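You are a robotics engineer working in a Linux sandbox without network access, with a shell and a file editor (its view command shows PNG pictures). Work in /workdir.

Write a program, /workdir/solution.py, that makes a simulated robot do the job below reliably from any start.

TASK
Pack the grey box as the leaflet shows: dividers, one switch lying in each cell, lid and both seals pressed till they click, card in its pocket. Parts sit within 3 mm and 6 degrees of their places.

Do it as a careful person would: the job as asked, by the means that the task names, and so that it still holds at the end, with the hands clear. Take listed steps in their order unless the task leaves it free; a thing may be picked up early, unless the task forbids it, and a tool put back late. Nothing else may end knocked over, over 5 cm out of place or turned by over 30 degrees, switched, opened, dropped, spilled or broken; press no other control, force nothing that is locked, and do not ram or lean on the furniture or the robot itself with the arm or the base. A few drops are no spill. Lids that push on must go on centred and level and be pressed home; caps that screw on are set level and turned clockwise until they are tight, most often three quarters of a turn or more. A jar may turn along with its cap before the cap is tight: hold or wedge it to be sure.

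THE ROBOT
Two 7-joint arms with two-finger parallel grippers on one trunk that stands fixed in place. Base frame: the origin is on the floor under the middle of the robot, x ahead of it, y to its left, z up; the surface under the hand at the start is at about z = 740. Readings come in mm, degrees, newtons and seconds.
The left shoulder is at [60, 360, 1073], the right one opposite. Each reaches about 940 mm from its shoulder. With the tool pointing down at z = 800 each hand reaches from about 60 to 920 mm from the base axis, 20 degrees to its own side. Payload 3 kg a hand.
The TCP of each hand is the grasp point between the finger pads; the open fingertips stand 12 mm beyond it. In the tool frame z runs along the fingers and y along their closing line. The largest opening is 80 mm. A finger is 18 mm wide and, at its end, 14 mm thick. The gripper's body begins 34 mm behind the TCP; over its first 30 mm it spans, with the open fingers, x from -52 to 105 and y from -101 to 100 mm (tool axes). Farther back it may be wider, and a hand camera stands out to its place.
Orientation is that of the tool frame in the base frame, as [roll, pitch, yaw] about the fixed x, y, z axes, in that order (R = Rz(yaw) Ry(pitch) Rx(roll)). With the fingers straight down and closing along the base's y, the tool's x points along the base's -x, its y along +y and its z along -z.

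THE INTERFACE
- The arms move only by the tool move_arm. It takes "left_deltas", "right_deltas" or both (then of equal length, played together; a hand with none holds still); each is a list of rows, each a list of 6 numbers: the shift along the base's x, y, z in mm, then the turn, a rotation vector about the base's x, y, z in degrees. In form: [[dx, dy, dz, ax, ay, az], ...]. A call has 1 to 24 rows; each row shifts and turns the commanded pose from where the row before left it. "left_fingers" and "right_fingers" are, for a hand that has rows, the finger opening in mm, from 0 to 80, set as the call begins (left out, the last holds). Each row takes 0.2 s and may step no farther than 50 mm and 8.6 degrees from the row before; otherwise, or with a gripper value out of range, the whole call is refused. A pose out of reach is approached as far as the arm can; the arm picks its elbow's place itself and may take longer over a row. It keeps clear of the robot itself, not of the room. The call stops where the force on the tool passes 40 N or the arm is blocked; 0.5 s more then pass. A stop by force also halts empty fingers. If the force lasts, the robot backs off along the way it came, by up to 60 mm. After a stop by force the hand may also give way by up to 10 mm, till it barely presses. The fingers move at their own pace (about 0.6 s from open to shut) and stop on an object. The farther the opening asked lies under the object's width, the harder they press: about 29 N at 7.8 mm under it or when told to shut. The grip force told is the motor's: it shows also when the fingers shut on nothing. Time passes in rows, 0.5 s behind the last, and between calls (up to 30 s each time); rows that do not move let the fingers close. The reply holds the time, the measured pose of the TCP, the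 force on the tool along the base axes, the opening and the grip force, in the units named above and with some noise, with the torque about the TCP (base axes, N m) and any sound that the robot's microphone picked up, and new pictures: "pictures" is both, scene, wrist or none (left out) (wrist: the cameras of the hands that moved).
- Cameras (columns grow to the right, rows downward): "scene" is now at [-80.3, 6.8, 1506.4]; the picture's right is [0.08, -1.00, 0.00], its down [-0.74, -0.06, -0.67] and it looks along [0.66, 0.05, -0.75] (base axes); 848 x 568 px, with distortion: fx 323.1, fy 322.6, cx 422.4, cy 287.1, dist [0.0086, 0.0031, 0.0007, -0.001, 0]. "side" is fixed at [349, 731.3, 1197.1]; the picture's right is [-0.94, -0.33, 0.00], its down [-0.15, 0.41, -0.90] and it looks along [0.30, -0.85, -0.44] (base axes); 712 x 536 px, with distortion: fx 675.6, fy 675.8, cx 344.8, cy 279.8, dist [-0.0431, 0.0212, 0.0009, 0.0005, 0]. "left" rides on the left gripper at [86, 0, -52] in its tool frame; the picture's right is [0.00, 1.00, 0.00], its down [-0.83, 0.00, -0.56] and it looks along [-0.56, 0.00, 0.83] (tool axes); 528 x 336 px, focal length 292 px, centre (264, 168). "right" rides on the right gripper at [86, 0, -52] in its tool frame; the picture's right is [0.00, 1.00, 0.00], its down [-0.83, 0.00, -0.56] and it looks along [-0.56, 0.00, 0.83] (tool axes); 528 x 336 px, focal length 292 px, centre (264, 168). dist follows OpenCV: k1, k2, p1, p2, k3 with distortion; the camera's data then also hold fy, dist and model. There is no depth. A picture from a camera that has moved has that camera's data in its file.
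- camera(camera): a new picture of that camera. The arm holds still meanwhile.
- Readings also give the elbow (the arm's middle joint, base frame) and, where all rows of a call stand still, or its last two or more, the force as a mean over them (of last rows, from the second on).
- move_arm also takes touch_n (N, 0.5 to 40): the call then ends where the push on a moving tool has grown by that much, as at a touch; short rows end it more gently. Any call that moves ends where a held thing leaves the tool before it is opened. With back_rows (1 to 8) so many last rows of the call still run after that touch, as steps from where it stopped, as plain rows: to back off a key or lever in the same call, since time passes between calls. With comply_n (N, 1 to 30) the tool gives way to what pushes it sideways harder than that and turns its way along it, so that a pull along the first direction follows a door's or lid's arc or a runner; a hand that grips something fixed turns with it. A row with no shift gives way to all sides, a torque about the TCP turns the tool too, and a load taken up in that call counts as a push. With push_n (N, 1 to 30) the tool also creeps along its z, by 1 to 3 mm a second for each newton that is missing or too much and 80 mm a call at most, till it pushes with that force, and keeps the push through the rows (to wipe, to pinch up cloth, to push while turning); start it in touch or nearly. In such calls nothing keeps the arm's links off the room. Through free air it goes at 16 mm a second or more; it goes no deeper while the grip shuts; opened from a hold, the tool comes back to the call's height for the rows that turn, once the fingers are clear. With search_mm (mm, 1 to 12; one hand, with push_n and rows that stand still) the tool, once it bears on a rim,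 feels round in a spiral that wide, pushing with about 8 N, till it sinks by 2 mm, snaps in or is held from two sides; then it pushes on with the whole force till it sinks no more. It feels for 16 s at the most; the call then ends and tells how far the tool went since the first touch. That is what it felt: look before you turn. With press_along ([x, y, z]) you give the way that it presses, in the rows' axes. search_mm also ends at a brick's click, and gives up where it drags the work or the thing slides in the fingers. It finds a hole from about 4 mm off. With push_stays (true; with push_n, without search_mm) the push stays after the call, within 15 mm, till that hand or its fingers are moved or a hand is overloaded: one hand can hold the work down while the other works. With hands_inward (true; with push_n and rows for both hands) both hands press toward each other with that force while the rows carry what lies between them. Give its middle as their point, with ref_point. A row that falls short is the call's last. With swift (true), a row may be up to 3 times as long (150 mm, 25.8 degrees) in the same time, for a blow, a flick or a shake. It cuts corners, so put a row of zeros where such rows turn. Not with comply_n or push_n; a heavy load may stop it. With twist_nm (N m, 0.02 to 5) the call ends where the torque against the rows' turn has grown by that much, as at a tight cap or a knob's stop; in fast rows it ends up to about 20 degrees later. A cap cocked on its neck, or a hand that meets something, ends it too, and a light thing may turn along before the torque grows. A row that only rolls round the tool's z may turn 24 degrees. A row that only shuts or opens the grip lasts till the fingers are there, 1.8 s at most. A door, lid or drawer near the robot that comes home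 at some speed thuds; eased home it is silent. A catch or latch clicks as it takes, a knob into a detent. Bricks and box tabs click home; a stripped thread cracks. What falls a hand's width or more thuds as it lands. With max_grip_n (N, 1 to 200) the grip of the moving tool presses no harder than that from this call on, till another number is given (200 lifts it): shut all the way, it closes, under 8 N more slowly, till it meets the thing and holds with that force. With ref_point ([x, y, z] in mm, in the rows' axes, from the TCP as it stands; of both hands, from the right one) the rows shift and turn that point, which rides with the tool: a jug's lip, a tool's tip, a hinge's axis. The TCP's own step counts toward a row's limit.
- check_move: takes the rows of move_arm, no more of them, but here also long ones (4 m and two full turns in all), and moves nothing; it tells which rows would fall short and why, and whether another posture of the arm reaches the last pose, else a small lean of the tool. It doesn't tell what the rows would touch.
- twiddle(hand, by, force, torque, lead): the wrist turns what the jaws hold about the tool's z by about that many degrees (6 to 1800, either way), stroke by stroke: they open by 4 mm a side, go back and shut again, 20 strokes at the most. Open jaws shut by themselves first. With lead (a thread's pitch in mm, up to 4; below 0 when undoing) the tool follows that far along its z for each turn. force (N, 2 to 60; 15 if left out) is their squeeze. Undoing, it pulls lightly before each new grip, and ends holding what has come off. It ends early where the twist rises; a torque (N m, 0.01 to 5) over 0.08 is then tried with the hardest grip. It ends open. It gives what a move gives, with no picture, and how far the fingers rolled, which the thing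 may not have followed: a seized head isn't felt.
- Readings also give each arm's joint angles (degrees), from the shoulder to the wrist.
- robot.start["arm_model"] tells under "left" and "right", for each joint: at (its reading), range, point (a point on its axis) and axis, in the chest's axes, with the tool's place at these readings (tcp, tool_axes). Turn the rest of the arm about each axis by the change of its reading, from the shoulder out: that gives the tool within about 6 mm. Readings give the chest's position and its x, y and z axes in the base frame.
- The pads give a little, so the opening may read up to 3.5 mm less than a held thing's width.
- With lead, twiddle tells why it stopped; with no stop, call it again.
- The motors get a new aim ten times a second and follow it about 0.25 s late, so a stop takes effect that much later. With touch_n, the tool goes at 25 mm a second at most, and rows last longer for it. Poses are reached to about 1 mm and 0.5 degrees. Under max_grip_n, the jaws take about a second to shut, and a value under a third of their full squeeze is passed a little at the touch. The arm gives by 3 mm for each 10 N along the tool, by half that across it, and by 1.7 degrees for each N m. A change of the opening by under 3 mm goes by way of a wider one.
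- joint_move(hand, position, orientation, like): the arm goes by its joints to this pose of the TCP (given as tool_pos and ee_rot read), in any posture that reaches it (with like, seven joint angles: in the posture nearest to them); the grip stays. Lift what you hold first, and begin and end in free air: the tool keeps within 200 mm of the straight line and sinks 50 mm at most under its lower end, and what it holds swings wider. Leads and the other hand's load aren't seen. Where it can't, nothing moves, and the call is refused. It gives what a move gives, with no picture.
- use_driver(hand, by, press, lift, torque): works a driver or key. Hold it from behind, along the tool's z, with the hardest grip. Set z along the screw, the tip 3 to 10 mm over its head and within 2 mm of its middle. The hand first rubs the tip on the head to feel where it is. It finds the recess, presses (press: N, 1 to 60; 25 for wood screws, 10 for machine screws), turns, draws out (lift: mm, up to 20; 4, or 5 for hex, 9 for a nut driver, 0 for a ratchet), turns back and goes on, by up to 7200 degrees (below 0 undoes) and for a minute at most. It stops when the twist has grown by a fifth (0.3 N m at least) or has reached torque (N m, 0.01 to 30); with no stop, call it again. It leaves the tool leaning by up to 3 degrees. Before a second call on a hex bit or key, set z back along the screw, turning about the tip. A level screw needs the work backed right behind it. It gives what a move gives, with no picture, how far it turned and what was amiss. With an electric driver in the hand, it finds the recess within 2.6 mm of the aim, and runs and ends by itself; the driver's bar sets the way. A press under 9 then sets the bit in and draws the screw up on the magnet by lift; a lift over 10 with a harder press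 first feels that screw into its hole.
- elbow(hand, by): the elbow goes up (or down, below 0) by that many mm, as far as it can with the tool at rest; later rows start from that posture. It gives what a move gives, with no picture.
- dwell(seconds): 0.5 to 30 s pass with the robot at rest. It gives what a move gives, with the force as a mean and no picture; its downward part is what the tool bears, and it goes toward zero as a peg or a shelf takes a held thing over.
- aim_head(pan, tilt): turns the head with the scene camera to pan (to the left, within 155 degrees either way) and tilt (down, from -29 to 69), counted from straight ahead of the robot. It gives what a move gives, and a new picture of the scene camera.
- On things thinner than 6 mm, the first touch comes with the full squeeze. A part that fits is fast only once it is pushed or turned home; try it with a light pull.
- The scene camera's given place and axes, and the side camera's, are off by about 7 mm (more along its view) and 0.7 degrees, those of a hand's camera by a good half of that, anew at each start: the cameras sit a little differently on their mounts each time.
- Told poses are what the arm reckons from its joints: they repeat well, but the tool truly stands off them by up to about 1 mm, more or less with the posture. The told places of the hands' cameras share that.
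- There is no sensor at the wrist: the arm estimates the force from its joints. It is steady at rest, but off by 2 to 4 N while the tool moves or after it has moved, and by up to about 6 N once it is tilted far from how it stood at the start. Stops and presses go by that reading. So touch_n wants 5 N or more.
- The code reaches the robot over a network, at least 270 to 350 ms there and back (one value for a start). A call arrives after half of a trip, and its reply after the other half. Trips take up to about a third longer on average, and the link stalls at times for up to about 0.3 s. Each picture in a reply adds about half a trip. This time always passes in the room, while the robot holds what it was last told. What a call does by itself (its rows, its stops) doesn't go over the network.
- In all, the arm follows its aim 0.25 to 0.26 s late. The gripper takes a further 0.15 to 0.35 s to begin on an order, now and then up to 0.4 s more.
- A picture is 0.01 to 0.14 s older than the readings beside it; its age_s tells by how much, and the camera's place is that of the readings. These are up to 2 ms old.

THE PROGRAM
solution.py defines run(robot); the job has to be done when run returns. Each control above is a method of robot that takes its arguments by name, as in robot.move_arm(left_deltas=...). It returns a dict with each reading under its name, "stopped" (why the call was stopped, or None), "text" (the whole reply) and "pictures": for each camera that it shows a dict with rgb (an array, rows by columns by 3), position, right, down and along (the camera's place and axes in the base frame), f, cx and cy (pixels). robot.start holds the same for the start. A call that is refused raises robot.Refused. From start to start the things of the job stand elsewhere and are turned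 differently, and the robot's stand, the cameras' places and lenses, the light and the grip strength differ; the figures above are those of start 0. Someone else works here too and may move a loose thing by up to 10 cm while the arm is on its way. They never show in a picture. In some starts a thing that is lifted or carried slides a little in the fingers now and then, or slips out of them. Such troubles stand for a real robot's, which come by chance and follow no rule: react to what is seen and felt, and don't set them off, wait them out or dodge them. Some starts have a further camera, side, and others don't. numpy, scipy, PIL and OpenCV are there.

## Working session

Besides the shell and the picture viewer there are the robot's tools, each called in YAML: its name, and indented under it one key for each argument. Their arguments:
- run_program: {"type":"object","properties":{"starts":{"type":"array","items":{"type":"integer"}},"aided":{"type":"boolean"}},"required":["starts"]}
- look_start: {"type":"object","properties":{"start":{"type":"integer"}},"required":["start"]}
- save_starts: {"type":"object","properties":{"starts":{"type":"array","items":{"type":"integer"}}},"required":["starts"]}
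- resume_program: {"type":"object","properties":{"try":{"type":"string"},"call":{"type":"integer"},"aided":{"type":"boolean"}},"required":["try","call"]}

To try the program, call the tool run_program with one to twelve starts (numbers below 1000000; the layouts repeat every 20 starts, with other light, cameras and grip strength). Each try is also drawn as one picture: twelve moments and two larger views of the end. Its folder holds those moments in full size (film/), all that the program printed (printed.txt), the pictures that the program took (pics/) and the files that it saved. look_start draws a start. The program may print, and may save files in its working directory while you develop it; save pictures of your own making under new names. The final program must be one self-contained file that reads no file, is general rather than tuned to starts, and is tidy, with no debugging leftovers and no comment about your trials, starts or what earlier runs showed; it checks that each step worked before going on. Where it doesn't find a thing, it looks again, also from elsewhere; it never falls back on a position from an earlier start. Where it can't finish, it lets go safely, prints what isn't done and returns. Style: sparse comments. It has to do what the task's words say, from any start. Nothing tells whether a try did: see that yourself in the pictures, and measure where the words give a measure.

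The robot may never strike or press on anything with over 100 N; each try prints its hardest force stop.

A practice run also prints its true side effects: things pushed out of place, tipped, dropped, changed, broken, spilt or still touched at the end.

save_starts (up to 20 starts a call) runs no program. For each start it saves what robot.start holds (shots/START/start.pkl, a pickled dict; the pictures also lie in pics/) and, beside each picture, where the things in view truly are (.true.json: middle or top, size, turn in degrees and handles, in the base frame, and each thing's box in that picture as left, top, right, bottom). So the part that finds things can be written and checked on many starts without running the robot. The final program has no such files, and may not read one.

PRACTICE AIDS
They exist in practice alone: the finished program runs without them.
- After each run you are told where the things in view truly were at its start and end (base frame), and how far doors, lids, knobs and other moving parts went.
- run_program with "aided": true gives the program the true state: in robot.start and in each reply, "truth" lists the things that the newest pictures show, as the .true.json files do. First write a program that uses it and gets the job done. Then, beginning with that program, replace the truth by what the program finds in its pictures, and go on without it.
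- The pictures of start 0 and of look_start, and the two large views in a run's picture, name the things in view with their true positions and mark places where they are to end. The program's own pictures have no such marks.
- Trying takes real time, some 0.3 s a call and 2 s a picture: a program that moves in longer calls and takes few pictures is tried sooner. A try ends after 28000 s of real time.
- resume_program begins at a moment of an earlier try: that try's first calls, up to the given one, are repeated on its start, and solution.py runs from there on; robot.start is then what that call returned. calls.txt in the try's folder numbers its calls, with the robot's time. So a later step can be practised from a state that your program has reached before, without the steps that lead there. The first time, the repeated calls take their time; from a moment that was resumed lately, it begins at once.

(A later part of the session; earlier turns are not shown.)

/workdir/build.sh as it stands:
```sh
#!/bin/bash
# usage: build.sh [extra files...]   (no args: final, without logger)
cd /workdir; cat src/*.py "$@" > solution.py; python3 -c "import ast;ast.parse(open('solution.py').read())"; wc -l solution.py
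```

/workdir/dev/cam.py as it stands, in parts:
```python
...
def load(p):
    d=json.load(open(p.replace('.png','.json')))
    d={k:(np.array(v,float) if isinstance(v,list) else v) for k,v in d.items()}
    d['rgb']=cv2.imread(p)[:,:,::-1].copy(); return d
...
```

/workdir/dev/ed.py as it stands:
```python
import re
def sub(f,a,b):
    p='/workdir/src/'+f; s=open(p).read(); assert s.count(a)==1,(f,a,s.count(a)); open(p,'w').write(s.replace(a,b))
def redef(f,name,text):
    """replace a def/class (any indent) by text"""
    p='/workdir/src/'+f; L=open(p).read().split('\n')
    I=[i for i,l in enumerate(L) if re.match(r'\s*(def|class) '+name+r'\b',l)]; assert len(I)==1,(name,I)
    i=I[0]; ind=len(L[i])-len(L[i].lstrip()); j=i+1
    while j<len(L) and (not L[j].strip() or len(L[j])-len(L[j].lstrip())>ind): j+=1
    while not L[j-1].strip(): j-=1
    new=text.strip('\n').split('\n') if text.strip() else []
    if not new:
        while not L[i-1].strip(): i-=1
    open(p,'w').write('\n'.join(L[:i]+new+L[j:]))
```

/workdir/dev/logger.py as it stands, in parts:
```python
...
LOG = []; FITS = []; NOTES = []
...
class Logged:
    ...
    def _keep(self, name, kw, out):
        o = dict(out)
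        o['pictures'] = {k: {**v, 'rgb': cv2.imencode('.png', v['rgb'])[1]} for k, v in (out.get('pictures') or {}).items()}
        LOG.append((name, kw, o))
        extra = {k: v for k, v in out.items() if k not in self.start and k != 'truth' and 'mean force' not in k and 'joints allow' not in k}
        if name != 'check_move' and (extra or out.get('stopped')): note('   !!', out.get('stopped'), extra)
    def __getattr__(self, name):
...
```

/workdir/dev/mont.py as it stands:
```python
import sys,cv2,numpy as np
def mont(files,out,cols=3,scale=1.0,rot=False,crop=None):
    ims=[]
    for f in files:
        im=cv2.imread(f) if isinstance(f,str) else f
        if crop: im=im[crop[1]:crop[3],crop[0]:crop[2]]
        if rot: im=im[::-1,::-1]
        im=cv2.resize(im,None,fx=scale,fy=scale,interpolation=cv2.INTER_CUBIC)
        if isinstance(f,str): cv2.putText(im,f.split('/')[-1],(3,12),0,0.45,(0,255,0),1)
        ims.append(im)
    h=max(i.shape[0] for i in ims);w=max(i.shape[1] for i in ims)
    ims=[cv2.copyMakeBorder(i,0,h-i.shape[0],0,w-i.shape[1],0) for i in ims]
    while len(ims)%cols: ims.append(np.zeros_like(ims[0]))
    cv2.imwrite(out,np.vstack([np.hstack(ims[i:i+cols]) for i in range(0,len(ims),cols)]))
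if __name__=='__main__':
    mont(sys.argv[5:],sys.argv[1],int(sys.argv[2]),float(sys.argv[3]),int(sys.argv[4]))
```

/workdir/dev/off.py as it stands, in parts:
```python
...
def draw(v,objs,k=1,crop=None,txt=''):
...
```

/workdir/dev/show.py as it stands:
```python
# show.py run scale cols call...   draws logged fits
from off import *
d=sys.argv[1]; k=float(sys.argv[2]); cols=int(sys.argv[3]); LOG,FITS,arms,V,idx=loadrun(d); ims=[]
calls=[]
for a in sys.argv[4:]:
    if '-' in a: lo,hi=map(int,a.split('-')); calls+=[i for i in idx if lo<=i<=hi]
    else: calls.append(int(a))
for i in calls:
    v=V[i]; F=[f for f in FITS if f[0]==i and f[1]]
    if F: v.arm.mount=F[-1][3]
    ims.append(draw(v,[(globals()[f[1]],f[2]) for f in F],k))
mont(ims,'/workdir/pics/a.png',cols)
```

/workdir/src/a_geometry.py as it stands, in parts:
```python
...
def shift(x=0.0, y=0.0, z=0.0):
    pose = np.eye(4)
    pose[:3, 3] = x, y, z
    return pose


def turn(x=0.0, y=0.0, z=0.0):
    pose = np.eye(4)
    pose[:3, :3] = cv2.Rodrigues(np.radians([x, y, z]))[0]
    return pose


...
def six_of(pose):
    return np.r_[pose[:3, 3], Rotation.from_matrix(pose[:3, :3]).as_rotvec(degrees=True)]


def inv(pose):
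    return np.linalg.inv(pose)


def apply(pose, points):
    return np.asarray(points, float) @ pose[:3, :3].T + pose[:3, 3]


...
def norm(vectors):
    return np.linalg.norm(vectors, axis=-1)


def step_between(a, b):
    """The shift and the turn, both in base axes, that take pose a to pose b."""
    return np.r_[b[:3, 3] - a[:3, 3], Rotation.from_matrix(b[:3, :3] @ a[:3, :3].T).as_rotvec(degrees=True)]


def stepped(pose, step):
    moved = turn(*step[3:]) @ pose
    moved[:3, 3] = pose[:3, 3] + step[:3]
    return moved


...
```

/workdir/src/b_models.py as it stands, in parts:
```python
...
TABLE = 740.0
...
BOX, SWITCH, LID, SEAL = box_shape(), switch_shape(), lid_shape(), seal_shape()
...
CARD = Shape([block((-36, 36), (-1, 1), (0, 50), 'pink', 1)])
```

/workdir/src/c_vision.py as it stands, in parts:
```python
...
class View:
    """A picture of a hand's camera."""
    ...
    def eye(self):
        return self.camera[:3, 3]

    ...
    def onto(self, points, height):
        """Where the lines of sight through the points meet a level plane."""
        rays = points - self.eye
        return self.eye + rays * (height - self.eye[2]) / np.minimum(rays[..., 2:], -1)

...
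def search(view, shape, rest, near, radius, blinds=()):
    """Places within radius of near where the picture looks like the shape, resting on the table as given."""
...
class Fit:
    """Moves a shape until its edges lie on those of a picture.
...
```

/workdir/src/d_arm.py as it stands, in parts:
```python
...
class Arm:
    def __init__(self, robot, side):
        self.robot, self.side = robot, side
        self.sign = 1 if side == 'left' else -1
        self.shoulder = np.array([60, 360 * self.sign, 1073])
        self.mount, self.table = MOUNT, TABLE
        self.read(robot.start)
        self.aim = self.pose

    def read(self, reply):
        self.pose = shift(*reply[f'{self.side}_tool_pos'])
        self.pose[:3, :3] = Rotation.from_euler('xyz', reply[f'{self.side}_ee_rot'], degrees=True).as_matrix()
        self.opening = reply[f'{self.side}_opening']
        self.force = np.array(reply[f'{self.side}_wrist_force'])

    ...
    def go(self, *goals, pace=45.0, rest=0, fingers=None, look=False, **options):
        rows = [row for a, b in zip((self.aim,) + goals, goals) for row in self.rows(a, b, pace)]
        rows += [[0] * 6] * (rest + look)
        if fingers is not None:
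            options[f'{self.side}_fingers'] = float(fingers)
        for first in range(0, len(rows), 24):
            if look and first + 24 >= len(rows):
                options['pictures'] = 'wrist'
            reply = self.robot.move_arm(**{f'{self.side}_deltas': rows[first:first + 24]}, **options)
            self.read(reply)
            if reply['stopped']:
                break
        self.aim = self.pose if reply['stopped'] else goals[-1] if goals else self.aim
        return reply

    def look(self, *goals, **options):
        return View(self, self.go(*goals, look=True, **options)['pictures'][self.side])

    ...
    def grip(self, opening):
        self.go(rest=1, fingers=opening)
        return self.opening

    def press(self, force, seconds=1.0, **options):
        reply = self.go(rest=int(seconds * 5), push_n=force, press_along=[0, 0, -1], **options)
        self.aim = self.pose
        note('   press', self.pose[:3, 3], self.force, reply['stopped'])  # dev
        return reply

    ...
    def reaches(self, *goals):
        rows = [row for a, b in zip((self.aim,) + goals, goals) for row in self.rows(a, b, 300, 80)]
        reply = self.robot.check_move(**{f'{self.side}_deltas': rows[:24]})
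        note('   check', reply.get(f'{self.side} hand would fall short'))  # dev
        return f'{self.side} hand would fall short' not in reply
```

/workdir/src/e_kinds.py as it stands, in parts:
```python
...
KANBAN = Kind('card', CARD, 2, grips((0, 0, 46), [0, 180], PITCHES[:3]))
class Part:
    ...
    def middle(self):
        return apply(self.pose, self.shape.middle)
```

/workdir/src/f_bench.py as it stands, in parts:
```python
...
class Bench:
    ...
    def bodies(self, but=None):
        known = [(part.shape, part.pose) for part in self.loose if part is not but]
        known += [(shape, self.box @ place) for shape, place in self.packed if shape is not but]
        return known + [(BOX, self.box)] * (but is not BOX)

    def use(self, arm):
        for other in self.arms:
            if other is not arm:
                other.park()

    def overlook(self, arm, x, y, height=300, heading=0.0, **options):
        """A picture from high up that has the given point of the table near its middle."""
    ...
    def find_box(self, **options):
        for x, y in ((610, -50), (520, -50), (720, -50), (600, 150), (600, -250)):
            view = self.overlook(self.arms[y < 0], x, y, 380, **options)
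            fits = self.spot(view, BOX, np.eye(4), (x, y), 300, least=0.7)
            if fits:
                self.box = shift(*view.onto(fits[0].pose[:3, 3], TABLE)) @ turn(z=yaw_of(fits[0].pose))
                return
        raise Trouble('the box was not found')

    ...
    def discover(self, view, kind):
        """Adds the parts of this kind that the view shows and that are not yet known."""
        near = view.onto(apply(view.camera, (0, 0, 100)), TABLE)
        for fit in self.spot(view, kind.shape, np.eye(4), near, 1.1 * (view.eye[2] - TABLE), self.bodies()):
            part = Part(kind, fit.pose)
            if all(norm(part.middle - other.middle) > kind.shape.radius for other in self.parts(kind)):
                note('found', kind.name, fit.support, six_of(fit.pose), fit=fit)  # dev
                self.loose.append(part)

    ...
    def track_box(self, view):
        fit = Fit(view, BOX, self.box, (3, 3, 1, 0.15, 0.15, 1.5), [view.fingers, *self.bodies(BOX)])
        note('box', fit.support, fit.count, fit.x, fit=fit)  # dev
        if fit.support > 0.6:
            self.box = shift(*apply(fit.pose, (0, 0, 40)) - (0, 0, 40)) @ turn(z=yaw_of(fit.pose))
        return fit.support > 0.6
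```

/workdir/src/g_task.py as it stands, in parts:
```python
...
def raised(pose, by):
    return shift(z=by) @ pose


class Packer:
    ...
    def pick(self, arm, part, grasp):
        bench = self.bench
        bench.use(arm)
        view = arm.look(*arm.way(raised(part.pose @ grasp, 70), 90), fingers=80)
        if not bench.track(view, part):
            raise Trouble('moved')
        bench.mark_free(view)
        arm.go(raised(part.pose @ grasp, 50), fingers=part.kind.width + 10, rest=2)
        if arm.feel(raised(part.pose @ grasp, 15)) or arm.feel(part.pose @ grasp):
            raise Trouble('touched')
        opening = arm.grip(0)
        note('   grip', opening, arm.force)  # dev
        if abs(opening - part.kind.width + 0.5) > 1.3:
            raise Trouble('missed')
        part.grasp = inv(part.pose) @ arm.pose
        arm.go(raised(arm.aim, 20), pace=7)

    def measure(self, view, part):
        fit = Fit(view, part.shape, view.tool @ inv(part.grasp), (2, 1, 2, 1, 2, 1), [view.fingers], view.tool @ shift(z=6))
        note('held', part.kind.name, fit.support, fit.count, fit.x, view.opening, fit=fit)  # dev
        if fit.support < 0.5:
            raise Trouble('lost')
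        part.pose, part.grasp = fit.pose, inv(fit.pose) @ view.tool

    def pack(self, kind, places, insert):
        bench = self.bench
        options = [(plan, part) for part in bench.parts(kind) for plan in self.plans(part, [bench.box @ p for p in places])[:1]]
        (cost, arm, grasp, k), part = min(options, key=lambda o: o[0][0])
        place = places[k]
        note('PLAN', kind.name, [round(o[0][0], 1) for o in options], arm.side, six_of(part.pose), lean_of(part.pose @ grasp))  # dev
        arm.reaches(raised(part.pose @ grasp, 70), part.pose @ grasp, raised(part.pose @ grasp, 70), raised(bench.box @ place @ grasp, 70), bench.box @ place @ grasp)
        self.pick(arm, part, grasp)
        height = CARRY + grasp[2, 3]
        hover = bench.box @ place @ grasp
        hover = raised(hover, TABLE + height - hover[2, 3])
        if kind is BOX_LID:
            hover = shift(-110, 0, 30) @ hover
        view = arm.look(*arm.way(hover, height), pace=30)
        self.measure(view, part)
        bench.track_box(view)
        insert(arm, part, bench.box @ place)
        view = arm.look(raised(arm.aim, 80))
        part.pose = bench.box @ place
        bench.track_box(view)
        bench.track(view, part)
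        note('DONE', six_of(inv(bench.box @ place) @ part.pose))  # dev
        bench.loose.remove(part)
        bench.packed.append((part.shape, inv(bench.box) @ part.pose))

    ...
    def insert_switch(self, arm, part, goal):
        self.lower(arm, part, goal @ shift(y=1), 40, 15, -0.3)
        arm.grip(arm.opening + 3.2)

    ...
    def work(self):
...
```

run_program:
  starts: [8]
  aided: true

```text
start 8: the program ran to its end; ended at 46 s after 15 calls; force stops 0; side effects: none; picture: runs/009_start8/film.png
truly, at the start (base frame, mm): grey returnable box middle [546.0, -53.0, 760.0], turned -90.0 degrees; short divider middle [419.0, -148.0, 759.0], turned -90.0 degrees; short divider middle [385.0, -148.0, 759.0], turned -90.0 degrees; long divider middle [453.0, -148.0, 759.0], turned -90.0 degrees; finished switch middle [514.0, 227.0, 751.0], turned -24.0 degrees; finished switch middle [618.0, 204.0, 751.0], turned 29.0 degrees; finished switch middle [762.0, 220.0, 751.0], turned 160.0 degrees; finished switch middle [593.0, 131.0, 751.0], turned 1.0 degrees; finished switch middle [510.0, 137.0, 751.0], turned 71.0 degrees; finished switch middle [673.0, 96.0, 751.0], turned 134.0 degrees; pink kanban card middle [350.0, -148.0, 768.0], turned -90.0 degrees; yellow box lid middle [391.0, 91.0, 753.0], turned -84.0 degrees; red push seal middle [680.0, -38.0, 752.0], turned -139.0 degrees; red push seal middle [653.0, -254.0, 752.0], turned 122.0 degrees; white glide track middle [588.0, 323.0, 759.0], turned -90.0 degrees; second cover tip middle [590.0, -464.0, 758.0], slid to 0.0 (shut 0.0, open 4.0)
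truly, at the end (base frame, mm): grey returnable box middle [546.0, -53.0, 760.0], turned -90.0 degrees; short divider middle [419.0, -148.0, 759.0], turned -90.0 degrees; short divider middle [385.0, -148.0, 759.0], turned -90.0 degrees; long divider middle [453.0, -148.0, 759.0], turned -90.0 degrees; finished switch middle [514.0, 227.0, 751.0], turned -24.0 degrees; finished switch middle [618.0, 204.0, 751.0], turned 29.0 degrees; finished switch middle [762.0, 220.0, 751.0], turned 160.0 degrees; finished switch middle [593.0, 131.0, 751.0], turned 1.0 degrees; finished switch middle [510.0, 137.0, 751.0], turned 71.0 degrees; finished switch middle [673.0, 96.0, 751.0], turned 134.0 degrees; pink kanban card middle [350.0, -148.0, 768.0], turned -90.0 degrees; yellow box lid middle [391.0, 91.0, 753.0], turned -84.0 degrees; red push seal middle [680.0, -38.0, 752.0], turned -139.0 degrees; red push seal middle [653.0, -254.0, 752.0], turned 122.0 degrees; steel pipe clip middle [360.0, 328.0, 753.0], turned -97.0 degrees; small yellow bin middle [438.0, 328.0, 761.0], turned 3.0 degrees
truly, parts that move: second cover tip slides from 0 (shut) to 4 (open) mm: 0 at the start, 0 to 0 on the way, 0 at the end
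Traceback (most recent call last):
  File "solution.py", line 953, in run
    _run(Logged(robot))
    ~~~~^^^^^^^^^^^^^^^
  File "solution.py", line 919, in run
    Packer(robot).work()
    ~~~~~~~~~~~~~~~~~~^^
  File "solution.py", line 908, in work
    self.pack(SHORT_DIVIDER, [shift(x, 0, 4) @ turn(z=yaw) for yaw in (90, -90)], self.insert_divider)
    ~~~~~~~~~^^^^^^^^^^^^^^^^^^^^^^^^^^^^^^^^^^^^^^^^^^^^^^^^^^^^^^^^^^^^^^^^^^^^^^^^^^^^^^^^^^^^^^^^^
  File "solution.py", line 853, in pack
    (cost, arm, grasp, k), part = min(options, key=lambda o: o[0][0])
                                  ~~~^^^^^^^^^^^^^^^^^^^^^^^^^^^^^^^^
ValueError: min() iterable argument is empty

cpu 21 s, calls 16
```

```bash
cd /workdir; d=$(ls -d runs/* | tail -1); cat $d/notes.txt | tr -s ' ' | cut -c1-200
```

```text
3 calib 0.87 [556.92 -54.74 733.88 0.19 -0.44 -90.2 ]
4 calib 0.91 [554.18 -48.42 733.26 0.61 -0.47 -90.24]
5 calib 0.96 [548.1 -50.14 733.88 -0.09 0.34 -90.19]
5 marks [(0.81, array([-0.21, -0.23, -0.47])), (0.81, array([ 0.16, -0.24, 0.18])), (0.84, array([ 0.36, 0.07, -0.54]))]
5 mount [ 0.7 1.01 -7.98 0.44 0.04 0.27] [551.92 -53.63 740.21 -0. -0. -90.44]
10 calib 0.89 [552.38 -56.63 740.01 -0.02 -0.59 -90.5 ]
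11 calib 0.96 [548.73 -55.59 739.6 -0.06 -0.42 -90.4 ]
12 calib 1.00 [549.47 -50.49 739.97 -0.36 0.52 -90.5 ]
12 marks [(0.92, array([-0.06, -0.1 , 0.96])), (0.88, array([-0.12, 0.02, 0.95])), (0.91, array([0.07, 0.11, 1.04]))]
12 mount [ 2.15 0.89 -0.07 0.45 0.4 0. ] [551.84 -53.19 739.79 -0. -0. -90.26]
15 found seal 0.86 [680.8 -39.16 740.08 -0.04 -0.25 1.85]
15 found switch 0.90 [510.26 136.76 739.44 0.06 0.28 70.92]
15 found switch 0.88 [673.55 94.35 739.44 -0.17 0.09 134.16]
15 found switch 0.84 [592.5 129.83 739.92 -0.01 -0.05 -0.06]
15 found switch 0.80 [617.45 200.61 741.09 -0.09 -0.21 29.64]
15 found lid 0.90 [390.78 91.49 739.22 0.07 0.27 96.17]
15 found seal 0.95 [ 651.65 -254.4 740.17 -0.06 -0.09 0.35]
15 found switch 0.94 [761.96 218.79 739.49 -0.07 -0.01 159.82]
15 found switch 0.97 [513.15 227.3 739.4 -0.02 0.05 -23.95]
```

```bash
cd /workdir/dev && cat >> off.py <<'E'
class End(BaseException): pass
class Replay:
    class Refused(Exception): pass
    def __init__(s,d,upto=10**9):
        s.LOG=pickle.load(open(f'/workdir/runs/{d}/log.pkl','rb'))[0]; s.i=0; s.upto=min(upto,len(s.LOG)-1); s.start=s.dec(0); global RP; RP=s; s.views={}
    def dec(s,i):
        o=dict(s.LOG[i][2]); o['pictures']={k:{**p,'rgb':cv2.imdecode(p['rgb'],1)} for k,p in o['pictures'].items()}; return o
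    def __getattr__(s,name):
        def call(**kw):
            s.i+=1
            if s.i>s.upto or s.LOG[s.i][0]!=name: raise End()
            return s.dec(s.i)
        return call
RP=None
_vinit=View.__init__
def _vi(self,arm,picture):
    _vinit(self,arm,picture); self.rgb=picture['rgb']
    if RP: self.call=RP.i; RP.views[RP.i]=self
View.__init__=_vi
def replay(d,upto=10**9,quiet=True):
    global note
    n=note
    if quiet: note=lambda *a,**k:None
    r=Replay(d,upto); P=Packer(r)
    try: P.work()
    except End: pass
    except Exception as e: print('replay ended',repr(e))
    note=n
    return P,r.views
E
cat > t2.py <<'E'
from off import *
P,V=replay('009_start8'); b=P.bench; ims=[]
for i in (5,8,12,15):
    v=V[i]; near = v.onto(apply(v.camera, (0, 0, 100)), TABLE);o=[]
    for sc,p in search(v,CARD,np.eye(4),near,330,b.bodies()):
        f=Fit(v,CARD,p,(3,3,1.7,.5,.5,4),[v.fingers]);print(i,sc,f.support,six_of(f.pose));o.append((CARD,f.pose))
    ims+=[draw(v,o),cv2.cvtColor(np.uint8(v.paints['pink']*255),8)]
mont(ims,'/workdir/pics/a.png',4,.8)
E
python3 t2.py
```

```text
replay ended ValueError('min() iterable argument is empty')
5 0.59536344 0.5589578499602151 [ 333.89 -154.84  737.38    0.4     0.22   75.03]
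5 0.5645722 0.5718078166186338 [ 332.75 -155.59  736.73    0.46    0.01   73.78]
8 0.8840545 0.7346582958805958 [ 350.21 -148.28  738.87   -0.3    -0.13   89.17]
```

View /workdir/pics/a.png

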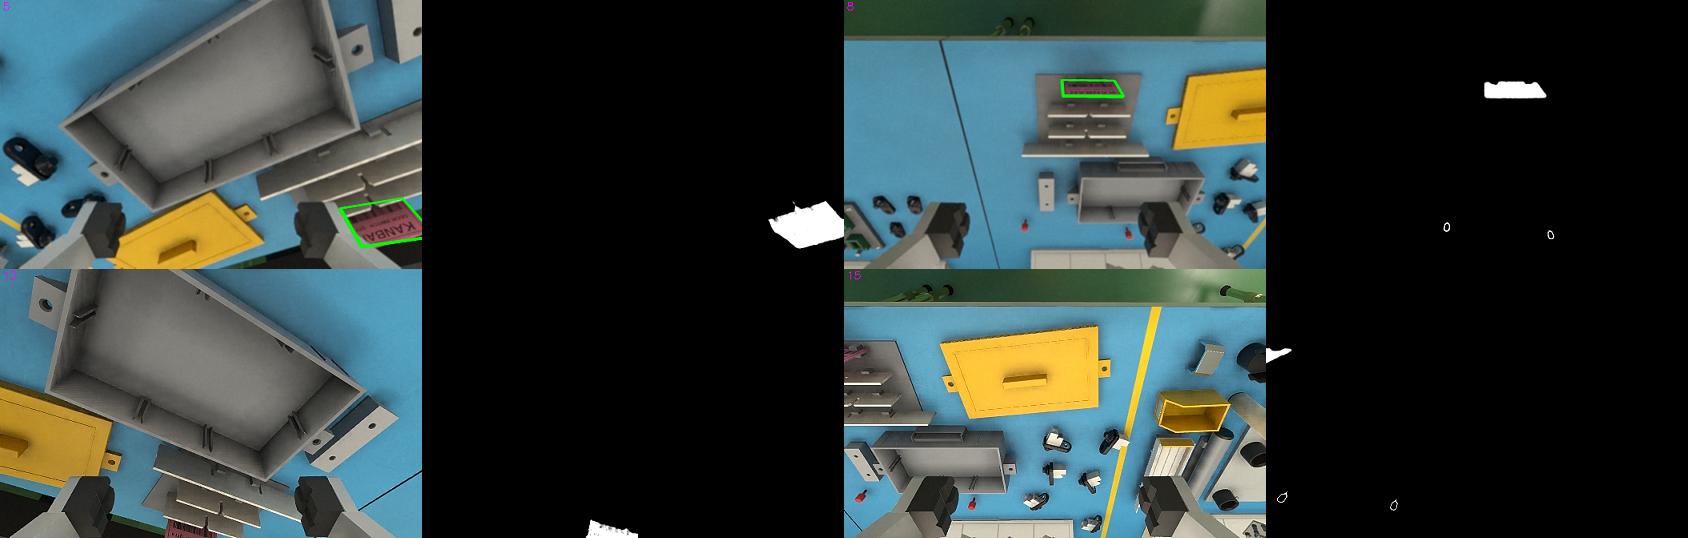

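```bash
cd /workdir/dev && python3 - <<'E'
from ed import *
redef('f_bench.py','spot','''
    def spot(self, view, shape, rest, near, radius, blinds=()):
        """The fits of all things of this shape that the view shows, best first."""
        found = []
        tilt = 3 if shape is CARD else 0.5
        spread = (shape.radius / 20 + 1,) * 2 + (shape.radius / 25, tilt, tilt, 4)
        for score, pose in search(view, shape, rest, near, radius, blinds):
            if score > 0.35:
                ways = (pose, pose @ turn(z=180)) if shape is BOX else (pose,)
                fit = max((Fit(view, shape, way, spread, [view.fingers, *blinds]) for way in ways), key=lambda f: f.evidence)
                found.append((fit.support + score / 2, fit))
        return [fit for merit, fit in sorted(found, key=lambda entry: -entry[0]) if merit > 1.08]
''')
sub('f_bench.py',", 300, least=0.7)",", 300)")
sub('f_bench.py',"for fit in self.spot(view, kind.shape, np.eye(4), near","for fit in self.spot(view, kind.shape, shift(z=3 * (kind is KANBAN)), near")
E
cd .. && ./build.sh dev/logger.py
```

```text
958 solution.py
```

run_program:
  starts: [8]
  aided: true

```text
start 8: the program ran to its end; ended at 250 s after 107 calls; force stops 0; side effects: none; picture: runs/010_start8/film.png
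truly, at the start (base frame, mm): grey returnable box middle [546.0, -53.0, 760.0], turned -90.0 degrees; short divider middle [419.0, -148.0, 759.0], turned -90.0 degrees; short divider middle [385.0, -148.0, 759.0], turned -90.0 degrees; long divider middle [453.0, -148.0, 759.0], turned -90.0 degrees; finished switch middle [514.0, 227.0, 751.0], turned -24.0 degrees; finished switch middle [618.0, 204.0, 751.0], turned 29.0 degrees; finished switch middle [762.0, 220.0, 751.0], turned 160.0 degrees; finished switch middle [593.0, 131.0, 751.0], turned 1.0 degrees; finished switch middle [510.0, 137.0, 751.0], turned 71.0 degrees; finished switch middle [673.0, 96.0, 751.0], turned 134.0 degrees; pink kanban card middle [350.0, -148.0, 768.0], turned -90.0 degrees; yellow box lid middle [391.0, 91.0, 753.0], turned -84.0 degrees; red push seal middle [680.0, -38.0, 752.0], turned -139.0 degrees; red push seal middle [653.0, -254.0, 752.0], turned 122.0 degrees; white glide track middle [588.0, 323.0, 759.0], turned -90.0 degrees; second cover tip middle [590.0, -464.0, 758.0], slid to 0.0 (shut 0.0, open 4.0)
truly, at the end (base frame, mm): grey returnable box middle [539.0, -53.0, 760.0], turned -90.0 degrees; short divider middle [544.0, -20.0, 760.0], turned 180.0 degrees; short divider middle [544.0, -85.0, 760.0], turned 180.0 degrees; long divider middle [545.0, -52.0, 760.0], turned -90.0 degrees; finished switch middle [577.0, 12.0, 755.0], turned -88.0 degrees; finished switch middle [577.0, -52.0, 755.0], turned -89.0 degrees; finished switch middle [762.0, 220.0, 751.0], turned 160.0 degrees; finished switch middle [575.0, -117.0, 755.0], turned -88.0 degrees; finished switch middle [491.0, 86.0, 751.0], turned 70.0 degrees; finished switch middle [673.0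, 96.0, 751.0], turned 134.0 degrees; pink kanban card middle [350.0, -148.0, 768.0], turned -90.0 degrees; yellow box lid middle [391.0, 91.0, 753.0], turned -84.0 degrees; red push seal middle [680.0, -38.0, 752.0], turned -139.0 degrees; red push seal middle [653.0, -254.0, 752.0], turned 122.0 degrees; white glide track middle [588.0, 323.0, 759.0], turned -90.0 degrees; small yellow bin middle [438.0, 328.0, 761.0], turned 3.0 degrees
truly, parts that move: second cover tip slides from 0 (shut) to 4 (open) mm: 0 at the start, 0 to 0 on the way, 0 at the end
Traceback (most recent call last):
  File "solution.py", line 953, in run
    _run(Logged(robot))
    ~~~~^^^^^^^^^^^^^^^
  File "solution.py", line 919, in run
    Packer(robot).work()
    ~~~~~~~~~~~~~~~~~~^^
  File "solution.py", line 911, in work
    self.pack(DOOR_SWITCH, [shift(x, y, 4)], self.insert_switch)
    ~~~~~~~~~^^^^^^^^^^^^^^^^^^^^^^^^^^^^^^^^^^^^^^^^^^^^^^^^^^^
  File "solution.py", line 857, in pack
    self.pick(arm, part, grasp)
    ~~~~~~~~~^^^^^^^^^^^^^^^^^^
  File "solution.py", line 839, in pick
    raise Trouble('missed')
<run_path>.Trouble: missed

cpu 25 s, calls 108
```

```bash
cd /workdir; d=$(ls -d runs/* | tail -1); cat $d/notes.txt | tr -s ' ' | cut -c1-200 | tail -n +20
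```

```text
15 found switch 0.96 [513.23 227.79 739.47 -0.01 0.02 -23.9 ]
15 rack [(0.71, 292)]
15 rack [(0.74, 291), (0.75, 292), (0.92, 302), (0.77, 309)]
15 rack [(0.94, 462), (0.77, 470), (0.92, 371), (0.9, 453)]
15 PLAN short divider [np.float64(7.1), np.float64(1.7)] right [ 418.62 -148.4 742.77 -0.32 0.24 -89.97] [-0.05 0.36 0. ]
16 check None
18 track short divider 0.95 207 [ 0.06 -0.25 0.29 -0.11 -0.1 -0.07]
20 feel False [-0.93 0.2 0.59 0.06 -0.05 0.04] [ 0.9 -2.5 -1.4]
21 feel False [-0.23 -0.5 0.09 0.06 -0.05 -0.06] [ 2.9 -0.8 1.5]
22 grip 2.30 [ 3.6 -1.5 0.9]
24 held short divider 0.95 80 [-0.59 0.13 -2.47 0.11 0.8 -0.09] 2.30
24 box 0.91 636 [ 0.2 -0.27 0.29 -0.04 0.01 0.02]
25 feel False [-0.04 0.06 -0.32 0.25 -0.05 0.01] [4. 1.3 1.6]
26 feel False [ 0.46 -0.04 -0.12 -0.25 -0.05 0.01] [ 2.9 -1.3 1. ]
27 feel False [0.06 0.16 0.48 0.25 0.05 0.01] [ 4.1 -0.9 -0.5]
28 !! stopped in row 7 (right hand): the force on the tool changed by as much as was asked; the commanded pose now lies on the row's line, as far along as the tool got {'stopped in row 7 (right hand)'
28 feel True [-0.24 0.76 5.38 -0.25 0.15 0.01] [ 2.3 -1.7 2.1]
29 press [535.2 -20.7 773.8] [ 0.5 -2.2 11. ] None
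31 box 0.91 707 [-0.01 0.35 0.12 -0.04 0.03 -0.02]
31 track short divider 0.99 152 [-0.08 0.43 0.22 -0.18 0.31 -0.07]
31 DONE [ 0.19 -0.01 0.1 0.18 -0.31 -0.05]
31 PLAN short divider [np.float64(7.0)] right [ 384.19 -148.27 743.01 0.03 -0. -89.85] [ 0.02 -0.02 0. ]
32 check None
33 track short divider 0.98 307 [ 0.86 0.34 0.23 -0.07 0.38 -0.05]
35 feel False [-0.95 -1.18 -5.05 0.25 0.04 0.3 ] [ 2.1 -2.2 1.2]
36 feel False [ 0.25 0.52 0.15 -0.25 0.04 -0.3 ] [ 2.1 -0.4 0.1]
37 grip 2.30 [ 1.6 0.4 -0.1]
39 held short divider 0.80 82 [ 0.01 -0.24 -1.91 -0.09 0.61 0.22] 2.30
39 box 0.92 649 [ 0.17 -0.18 0.03 -0.01 0.01 0. ]
40 feel False [ 0.04 -0.81 -0.3 -0.25 -0.24 0.25] [ 2.1 -2.4 0.3]
41 feel False [ 0.44 0.59 0.3 0.05 0.16 -0.05] [ 2.8 -0.2 0.1]
42 feel False [ 0.24 -0.51 0.7 0.05 0.16 -0.05] [ 1. 1.4 -0.4]
43 !! stopped in row 7 (right hand): the force on the tool changed by as much as was asked; the commanded pose now lies on the row's line, as far along as the tool got {'stopped in row 7 (right hand)'
43 feel True [ 0.44 -0.11 5.1 0.15 -0.34 -0.05] [ 0.8 -0.3 2.6]
44 press [537.3 -85.5 774.2] [-0.5 -1.7 11.8] None
46 box 0.93 721 [0.15 0.09 0.12 0.01 0.05 0.08]
46 track short divider 0.98 167 [0.29 0.63 0.19 0.66 0.25 0.07]
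46 DONE [-0.01 -0.72 0.08 -0.66 -0.25 -0.01]
46 PLAN long divider [np.float64(1.7)] right [ 452.6 -147.92 743.07 0.23 -0.17 -89.96] [ 0.03 -0.26 0. ]
47 check None
48 track long divider 1.00 252 [ 0.57 0.16 0.3 -0.36 0. -0.03]
50 feel False [-0.94 0.09 -4.33 -0.27 0.05 0.29] [2.1 0. 1. ]
51 feel False [ 0.06 0.19 0.07 0.23 0.05 -0.31] [ 4.8 -0.4 0.5]
52 grip 2.30 [ 4.6 -0.3 1.7]
54 held long divider 0.99 136 [ 0.41 -0.05 -1.37 -0.26 -0.06 0.23] 2.30
54 box 0.95 355 [ 0.16 0.58 0.04 -0.16 -0.05 -0.04]
55 feel False [-0.02 -0.19 -0.02 -0.16 -0.09 0.41] [ 1.5 -0.2 0.9]
56 feel False [-0.32 0.01 -0.82 0.24 -0.09 -0.09] [ 1.8 -2.4 2.1]
57 feel False [ 0.08 -0.49 0.48 -0.16 -0.09 -0.19] [ 3.2 -1.8 2.7]
58 !! stopped in row 7 (right hand): the force on the tool changed by as much as was asked; the commanded pose now lies on the row's line, as far along as the tool got {'stopped in row 7 (right hand)'
58 feel True [-0.12 0.71 4.28 -0.26 -0.09 -0.09] [ 2.1 -0.7 1.8]
59 press [552.9 -63.4 774.4] [-1.7 -2.2 13.1] None
61 box 0.89 437 [ 0.27 0.01 0.25 -0.1 -0.06 0.07]
61 track long divider 0.98 246 [ 0.39 0.05 0.27 -0.25 0.02 0.03]
61 DONE [ 0.07 0.13 0.01 -0.02 -0.25 -0.03]
61 PLAN switch [np.float64(2.1), np.float64(10.4), np.float64(3.5), np.float64(2.1), np.float64(10.2), np.float64(1.9)] left [513.23 227.79 739.47 -0.01 0.02 -23.9 ] [-0. 0.02 0. ]
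62 check row 5, 6 (row 5: the arm would meet the other arm; short by 36.0 mm and 10.0 degrees; no clear posture reaches the last pose from here; it does with the tool turned by [-15.0, 0.0, 0.0] degre
64 track switch 0.90 171 [ 0.25 -0.35 0.2 -0.93 0.74 -0.53]
66 feel False [-0.95 0.48 0.48 -0.04 0.01 -0.17] [ 1.4 -0.7 -1.3]
67 feel False [-0.05 -0.22 -0.72 -0.04 0.01 -0.17] [0.2 0.9 0.2]
68 grip 7.40 [0.3 0.8 0.4]
70 held switch 0.79 148 [-0.13 -0.67 0.38 1. 1.19 0.58] 7.10
70 box 0.96 396 [-0.25 0.65 -0.37 -0.06 0.01 0.01]
71 feel False [-0.92 0.17 0.64 -0.09 -0.14 -0.04] [ 0.7 0.8 -1.5]
72 feel False [ 0.78 0.57 -0.06 -0.09 -0.14 -0.04] [ 1. 0.7 -0.6]
73 feel False [-0.52 -0.73 -0.06 -0. 0.46 0.44] [ 0.4 -1.4 0.9]
75 box 0.95 487 [-2.61 -0.47 -0.27 -0.01 0.04 0.93]
75 track switch 0.90 133 [-0.34 0.7 -0.56 0.69 3.05 2.35]
75 DONE [-0.7 2.72 -0.27 -3.04 0.72 1.42]
75 PLAN switch [np.float64(2.2), np.float64(10.3), np.float64(3.6), np.float64(2.2), np.float64(15.2)] left [616.9 203.65 739.5 -0.14 -0.04 28.75] [-0.13 -0.07 -0. ]
76 check None
77 track switch 0.93 171 [ 0.56 -0.34 0.06 -2.03 -0.61 -0.49]
79 feel False [-0.64 1.34 0.33 0.02 0.43 -0.16] [ 0.7 0.9 -0.4]
80 feel False [ 1.06 0.04 0.13 -0.05 -0.07 -0.16] [ 0.7 1.6 -0.7]
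81 grip 7.40 [ 0.7 1.2 -1.6]
83 held switch 0.77 151 [-0.18 -0.7 0.1 1.75 0.55 0.82] 7.40
83 box 0.98 230 [-0.34 0.01 0.09 -0.03 -0.02 0.06]
84 feel False [-0.6 0.32 -0.35 -0.22 0.06 0.21] [ 1.6 -0.3 -1.2]
85 feel False [ 0.1 0.52 -0.25 -0.22 0.06 0.21] [ 0.9 -1. -0.9]
86 feel False [ 0.2 -0.18 0.05 0.28 0.08 -0.29] [1.1 0.5 0.3]
88 box 0.97 290 [-3.22 -0.32 0.07 -0.01 0.02 -0.53]
88 track switch 0.93 121 [ 0.81 0.12 -0.36 0.73 2.29 0.28]
88 DONE [-0.86 3.59 -0.42 -2.28 0.76 0.8 ]
88 PLAN switch [np.float64(2.3), np.float64(10.3), np.float64(3.7), np.float64(19.8)] left [591.67 130.13 739.89 0.03 -0. 0.56] [ 0.03 -0. 0. ]
89 check None
90 track switch 0.94 163 [ 0.57 0.71 -0.11 -2.4 0.5 0.24]
92 feel False [-0.54 -0.52 0.01 0.37 -0.22 0.01] [ 0.6 1. -1.4]
93 feel False [ 0.06 -0.12 -0.39 -0.14 0.27 0.01] [0.5 0.9 0.7]
94 grip 7.40 [1. 0.5 0.7]
96 held switch 0.79 151 [-0.04 -0.49 0.27 0.19 0.56 1.08] 7.40
96 box 0.97 198 [ 0.62 0.16 -0.22 -0.02 -0.01 -0.39]
97 feel False [ 0.91 -0.51 0.06 0.09 0.16 -0.23] [-1.4 1.1 -0.7]
98 feel False [-0.19 0.29 -0.54 0.09 0.16 0.27] [0. 0.5 0. ]
99 feel False [ 0.11 -0.01 0.96 -0.4 -0.36 0.28] [ 0.7 -0.3 1.1]
101 box 0.98 281 [-2.58 -0.28 0.15 -0.03 0.01 -0.52]
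101 track switch 0.89 148 [-0.28 -0.52 -0.27 0.67 2.46 1.54]
101 DONE [-0.2 2.41 -0.4 -2.46 0.67 2.06]
101 PLAN switch [np.float64(10.3), np.float64(3.4), np.float64(13.1)] left [509.35 136.21 739.76 0.1 0.34 71.43] [-0.11 0.32 0. ]
102 check None
103 track switch 0.94 163 [ 0.56 1.09 0.2 -1.44 -2.47 -0.92]
105 feel False [-0.03 0.97 0.18 -0.35 -0.26 -0.18] [-0.5 0. -1.1]
106 feel False [ 0.77 0.17 -0.12 0.23 0.17 -0.09] [1.6 0.4 0.4]
107 grip 0.00 [1.1 0.3 1. ]
```

```bash
cd /workdir
cat > dev/resume.py <<'E'


class Jump(BaseException): pass
class Hybrid:
    """serves logged replies up to RESUME[1], then the real robot"""
    def __init__(s, robot):
        s.r = robot; s.Refused = robot.Refused; s.old = pickle.load(open(f'/workdir/runs/{RESUME[0]}/log.pkl', 'rb'))[0]; s.i = 0; s.start = s.dec(0); s.jump = 'experiment' in globals()
    def dec(s, i):
        o = dict(s.old[i][2]); o['pictures'] = {k: {**p, 'rgb': cv2.imdecode(p['rgb'], 1)} for k, p in o['pictures'].items()}; return o
    def __getattr__(s, name):
        def call(**kw):
            s.i += 1
            if s.i <= RESUME[1]:
                assert s.old[s.i][0] == name, (s.i, name)
                return s.dec(s.i)
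            if s.jump: s.jump = False; raise Jump()
            return getattr(s.r, name)(**kw)
        return call
def _run(robot):
    P = Packer(robot)
    try: P.work()
    except Jump: experiment(P)
_run2 = run
def run(robot): _run2(Hybrid(robot))
E
cat > dev/x1.py <<'E'
RESUME = ('010_start8', 71)
def experiment(P):
    a = P.arms[0]; b = P.bench; part = [p for p in b.loose if p.grasp is not None][0]
    goal = b.box @ shift(-64.33, 29.25, 4)
    def see(tag):
        v = a.look(); part.pose = a.pose @ inv(part.grasp); b.track_box(v)
        note(tag, 'tool in box', six_of(inv(b.box) @ a.pose)[:3], 'open', a.opening, 'box', b.box[:2, 3])
    for h in (12, 6, 3, 0):
        a.go(raised(goal @ part.grasp, h), pace=5); see(f'h{h}')
    for o in (6.5, 9.6, 12.7):
        a.grip(o); see(f'open{o}'); note(LOG[-2][2]['text'][:300].replace('\n', ' '))
    a.go(raised(a.aim, 30), pace=5); see('up')
E
./build.sh dev/logger.py dev/resume.py dev/x1.py; sed -n 72,78p runs/010_start8/calls.txt | cut -c1-150
```

```text
994 solution.py
72 180.0 s move_arm
73 181.6 s move_arm
74 183.2 s move_arm
75 184.7 s move_arm
76 185.4 s check_move
77 189.4 s move_arm
78 191.7 s move_arm
```

resume_program:
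  try: "010_start8"
  call: 71

```text
start 8: the program ran to its end; ended at 225 s after 16 calls; force stops 0; side effects: none; picture: runs/011_start8/film.png
truly, at the start (base frame, mm): grey returnable box middle [546.0, -53.0, 760.0], turned -90.0 degrees; short divider middle [419.0, -148.0, 759.0], turned -90.0 degrees; short divider middle [385.0, -148.0, 759.0], turned -90.0 degrees; long divider middle [453.0, -148.0, 759.0], turned -90.0 degrees; finished switch middle [514.0, 227.0, 751.0], turned -24.0 degrees; finished switch middle [618.0, 204.0, 751.0], turned 29.0 degrees; finished switch middle [762.0, 220.0, 751.0], turned 160.0 degrees; finished switch middle [593.0, 131.0, 751.0], turned 1.0 degrees; finished switch middle [510.0, 137.0, 751.0], turned 71.0 degrees; finished switch middle [673.0, 96.0, 751.0], turned 134.0 degrees; pink kanban card middle [350.0, -148.0, 768.0], turned -90.0 degrees; yellow box lid middle [391.0, 91.0, 753.0], turned -84.0 degrees; red push seal middle [680.0, -38.0, 752.0], turned -139.0 degrees; red push seal middle [653.0, -254.0, 752.0], turned 122.0 degrees; white glide track middle [588.0, 323.0, 759.0], turned -90.0 degrees; second cover tip middle [590.0, -464.0, 758.0], slid to 0.0 (shut 0.0, open 4.0)
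truly, at the end (base frame, mm): grey returnable box middle [545.0, -52.0, 760.0], turned -89.0 degrees; short divider middle [550.0, -20.0, 760.0], turned -179.0 degrees; short divider middle [550.0, -84.0, 760.0], turned -179.0 degrees; long divider middle [550.0, -52.0, 760.0], turned -89.0 degrees; finished switch middle [581.0, 13.0, 755.0], turned -88.0 degrees; finished switch middle [618.0, 204.0, 751.0], turned 29.0 degrees; finished switch middle [762.0, 220.0, 751.0], turned 160.0 degrees; finished switch middle [593.0, 131.0, 751.0], turned 1.0 degrees; finished switch middle [510.0, 137.0, 751.0], turned 71.0 degrees; finished switch middle [673.0, 96.0, 751.0], turned 134.0 degrees; pink kanban card middle [350.0, -148.0, 768.0], turned -90.0 degrees; yellow box lid middle [391.0, 91.0, 753.0], turned -84.0 degrees; red push seal middle [680.0, -38.0, 752.0], turned -139.0 degrees; red push seal middle [653.0, -254.0, 752.0], turned 122.0 degrees; leaflet middle [857.0, -37.0, 873.0], turned -90.0 degrees; white glide track middle [588.0, 323.0, 759.0], turned -90.0 degrees
truly, parts that move: second cover tip slides from 0 (shut) to 4 (open) mm: 0 at the start, 0 to 0 on the way, 0 at the end
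cpu 25 s, calls 88
```

```bash
cd /workdir; d=$(ls -d runs/* | tail -1); cat $d/notes.txt | tr -s ' ' | cut -c1-330 | awk '$1>71' | grep -v ' box 0'
```

```text
73 h12 tool in box [-51.01 23.56 40.42] open 7.10 box [552.56 -52.22]
75 h6 tool in box [-51.08 23.62 34.58] open 7.10 box [552.56 -51.97]
77 h3 tool in box [-50.55 23.74 31.09] open 7.10 box [552.54 -52.14]
79 h0 tool in box [-50.54 23.79 28.54] open 7.10 box [552.48 -51.92]
81 open6.5 tool in box [-50.52 23.67 28.47] open 7.80 box [552.48 -52. ]
81 time_s: 214.4 left_tool_pos: [576.2, -1.5, 768.8] left_ee_rot: [179.3, 1.3, 90.8] left_wrist_force: [1.8, -0.5, -0.3] left_mean force: [1.06, -0.07, -0.64] left_wrist_torque: [0.07, 0.21, 0.14] left_opening: 7.8 left_grip_force: 4.3 left_joint angles: [19.9, 42.0, 14.9, 107.8, -18.0, 31.2, -42.9] le
83 open9.6 tool in box [-50.34 26.56 28.7 ] open 9.40 box [550.29 -52.03]
83 time_s: 217.3 left_tool_pos: [576.1, -1.3, 768.8] left_ee_rot: [179.2, 1.3, 90.8] left_wrist_force: [-0.1, 0.7, -1.6] left_mean force: [1.26, 0.0, -0.83] left_wrist_torque: [-0.11, -0.06, 0.15] left_opening: 9.4 left_grip_force: 0.1 left_joint angles: [19.9, 41.9, 14.9, 107.8, -18.0, 31.1, -42.8] le
85 open12.7 tool in box [-50.34 26.57 28.68] open 12.40 box [550.18 -51.93]
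85 time_s: 220.2 left_tool_pos: [576.2, -1.4, 769.0] left_ee_rot: [179.2, 1.3, 90.8] left_wrist_force: [0.2, 1.5, -1.3] left_mean force: [0.2, 1.53, -1.1] left_wrist_torque: [-0.24, -0.03, 0.17] left_opening: 12.4 left_grip_force: 0.1 left_joint angles: [19.9, 41.9, 14.9, 107.8, -18.0, 31.1, -42.8] lef
87 up tool in box [-50.21 26.47 58.64] open 12.40 box [550.47 -51.94]
```

```bash
cd /workdir/dev && python3 - <<'E'
from ed import *
sub('g_task.py',"arm.grip(arm.opening + 3.2)","arm.grip(arm.opening + 3.8)")
sub('g_task.py',"goal @ shift(y=1), 40","goal @ shift(y=0.5), 40")
sub('g_task.py',"    def pack(self, kind, places, insert):\n","""    def pack(self, kind, places, insert):
        for attempt in range(3):
            try:
                return self.pack_once(kind, places, insert)
            except Trouble as trouble:
                note('TROUBLE', trouble)
                arm, part = self.busy
                arm.grip(part.kind.width + 10)
                arm.go(raised(arm.aim, 60))
                self.bench.loose.remove(part)
                self.bench.discover(self.bench.overlook(arm, *part.middle[:2], fingers=80), kind)

    def pack_once(self, kind, places, insert):
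""")
sub('g_task.py',"        self.pick(arm, part, grasp)\n","        self.busy = arm, part\n        self.pick(arm, part, grasp)\n")
sub('g_task.py',"[round(o[0][0], 1) for o in options]","np.array([o[0][0] for o in options])")
sub('g_task.py',"        arm.reaches(","        bench.use(arm)\n        arm.reaches(")
sub('g_task.py',"(2, 1, 2, 1, 2, 1)","(1, 0.5, 0.3, 0.3, 1, 0.3)")
sub('d_arm.py',"""        self.aim = self.pose if reply['stopped'] else goals[-1] if goals else self.aim
""","""        self.aim = goals[-1] if goals else self.aim
        lag = step_between(self.aim, self.pose)
        if reply['stopped'] or norm(lag[:3]) > 2.5:
            self.aim = stepped(self.aim, lag * (1, 1, 1, 0, 0, 0))
        if norm(lag[3:]) > 1.2:
            self.aim = stepped(self.aim, lag * (0, 0, 0, 1, 1, 1))
""")
sub('d_arm.py',"""        self.aim = self.pose
        return touched""","""        self.aim = stepped(self.aim, step_between(self.aim, self.pose) * (0.5, 0.5, 0.5, 0, 0, 0))
        return touched""")
sub('d_arm.py',"""        self.aim = self.pose
        note('   press'""","""        note('   press'""")
s=open('logger.py').read()
s=s.replace("and 'joints allow' not in k}","and 'joints allow' not in k and 'stopped in' not in k}").replace("note('   !!', out.get('stopped'), extra)","note('   !!', (out.get('stopped') or '').replace('the force on the tool changed by as much as was asked; the commanded pose now lies on the row\\'s line, as far along as the tool got', 'touch'), extra or '')")
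open('logger.py','w').write(s)
E
cd .. && ./build.sh dev/logger.py
```

```text
976 solution.py
```

run_program:
  starts: [8]
  aided: true

```text
start 8: the program ran to its end; ended at 439 s after 201 calls; force stops 0; side effects: none; picture: runs/012_start8/film.png
truly, at the start (base frame, mm): grey returnable box middle [546.0, -53.0, 760.0], turned -90.0 degrees; short divider middle [419.0, -148.0, 759.0], turned -90.0 degrees; short divider middle [385.0, -148.0, 759.0], turned -90.0 degrees; long divider middle [453.0, -148.0, 759.0], turned -90.0 degrees; finished switch middle [514.0, 227.0, 751.0], turned -24.0 degrees; finished switch middle [618.0, 204.0, 751.0], turned 29.0 degrees; finished switch middle [762.0, 220.0, 751.0], turned 160.0 degrees; finished switch middle [593.0, 131.0, 751.0], turned 1.0 degrees; finished switch middle [510.0, 137.0, 751.0], turned 71.0 degrees; finished switch middle [673.0, 96.0, 751.0], turned 134.0 degrees; pink kanban card middle [350.0, -148.0, 768.0], turned -90.0 degrees; yellow box lid middle [391.0, 91.0, 753.0], turned -84.0 degrees; red push seal middle [680.0, -38.0, 752.0], turned -139.0 degrees; red push seal middle [653.0, -254.0, 752.0], turned 122.0 degrees; white glide track middle [588.0, 323.0, 759.0], turned -90.0 degrees; second cover tip middle [590.0, -464.0, 758.0], slid to 0.0 (shut 0.0, open 4.0)
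truly, at the end (base frame, mm): grey returnable box middle [529.0, -55.0, 760.0], turned -91.0 degrees; short divider middle [536.0, -23.0, 760.0], turned 179.0 degrees; short divider middle [535.0, -88.0, 760.0], turned 179.0 degrees; long divider middle [535.0, -55.0, 760.0], turned -91.0 degrees; finished switch middle [568.0, 9.0, 755.0], turned -87.0 degrees; finished switch middle [566.0, -56.0, 755.0], turned -89.0 degrees; finished switch middle [510.0, -119.0, 755.0], turned -89.0 degrees; finished switch middle [566.0, -119.0, 755.0], turned -86.0 degrees; finished switch middle [512.0, 9.0, 755.0], turned -87.0 degrees; finished switch middle [508.0, -57.0, 755.0], turned -90.0 degrees; pink kanban card middle [470.0, -55.0, 769.0], turned -92.0 degrees; yellow box lid middle [535.0, -55.0, 786.0], turned -91.0 degrees; red push seal middle [534.0, -166.0, 779.0], turned -166.0 degrees; red push seal middle [537.0, 54.0, 779.0], turned 76.0 degrees; long cream post middle [432.0, 410.0, 787.0], turned -90.0 degrees; short blue post middle [432.0, 472.0, 775.0], turned -90.0 degrees
truly, parts that move: second cover tip slides from 0 (shut) to 4 (open) mm: 0 at the start, 0 to 0 on the way, 0 at the end
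cpu 28 s, calls 202
```

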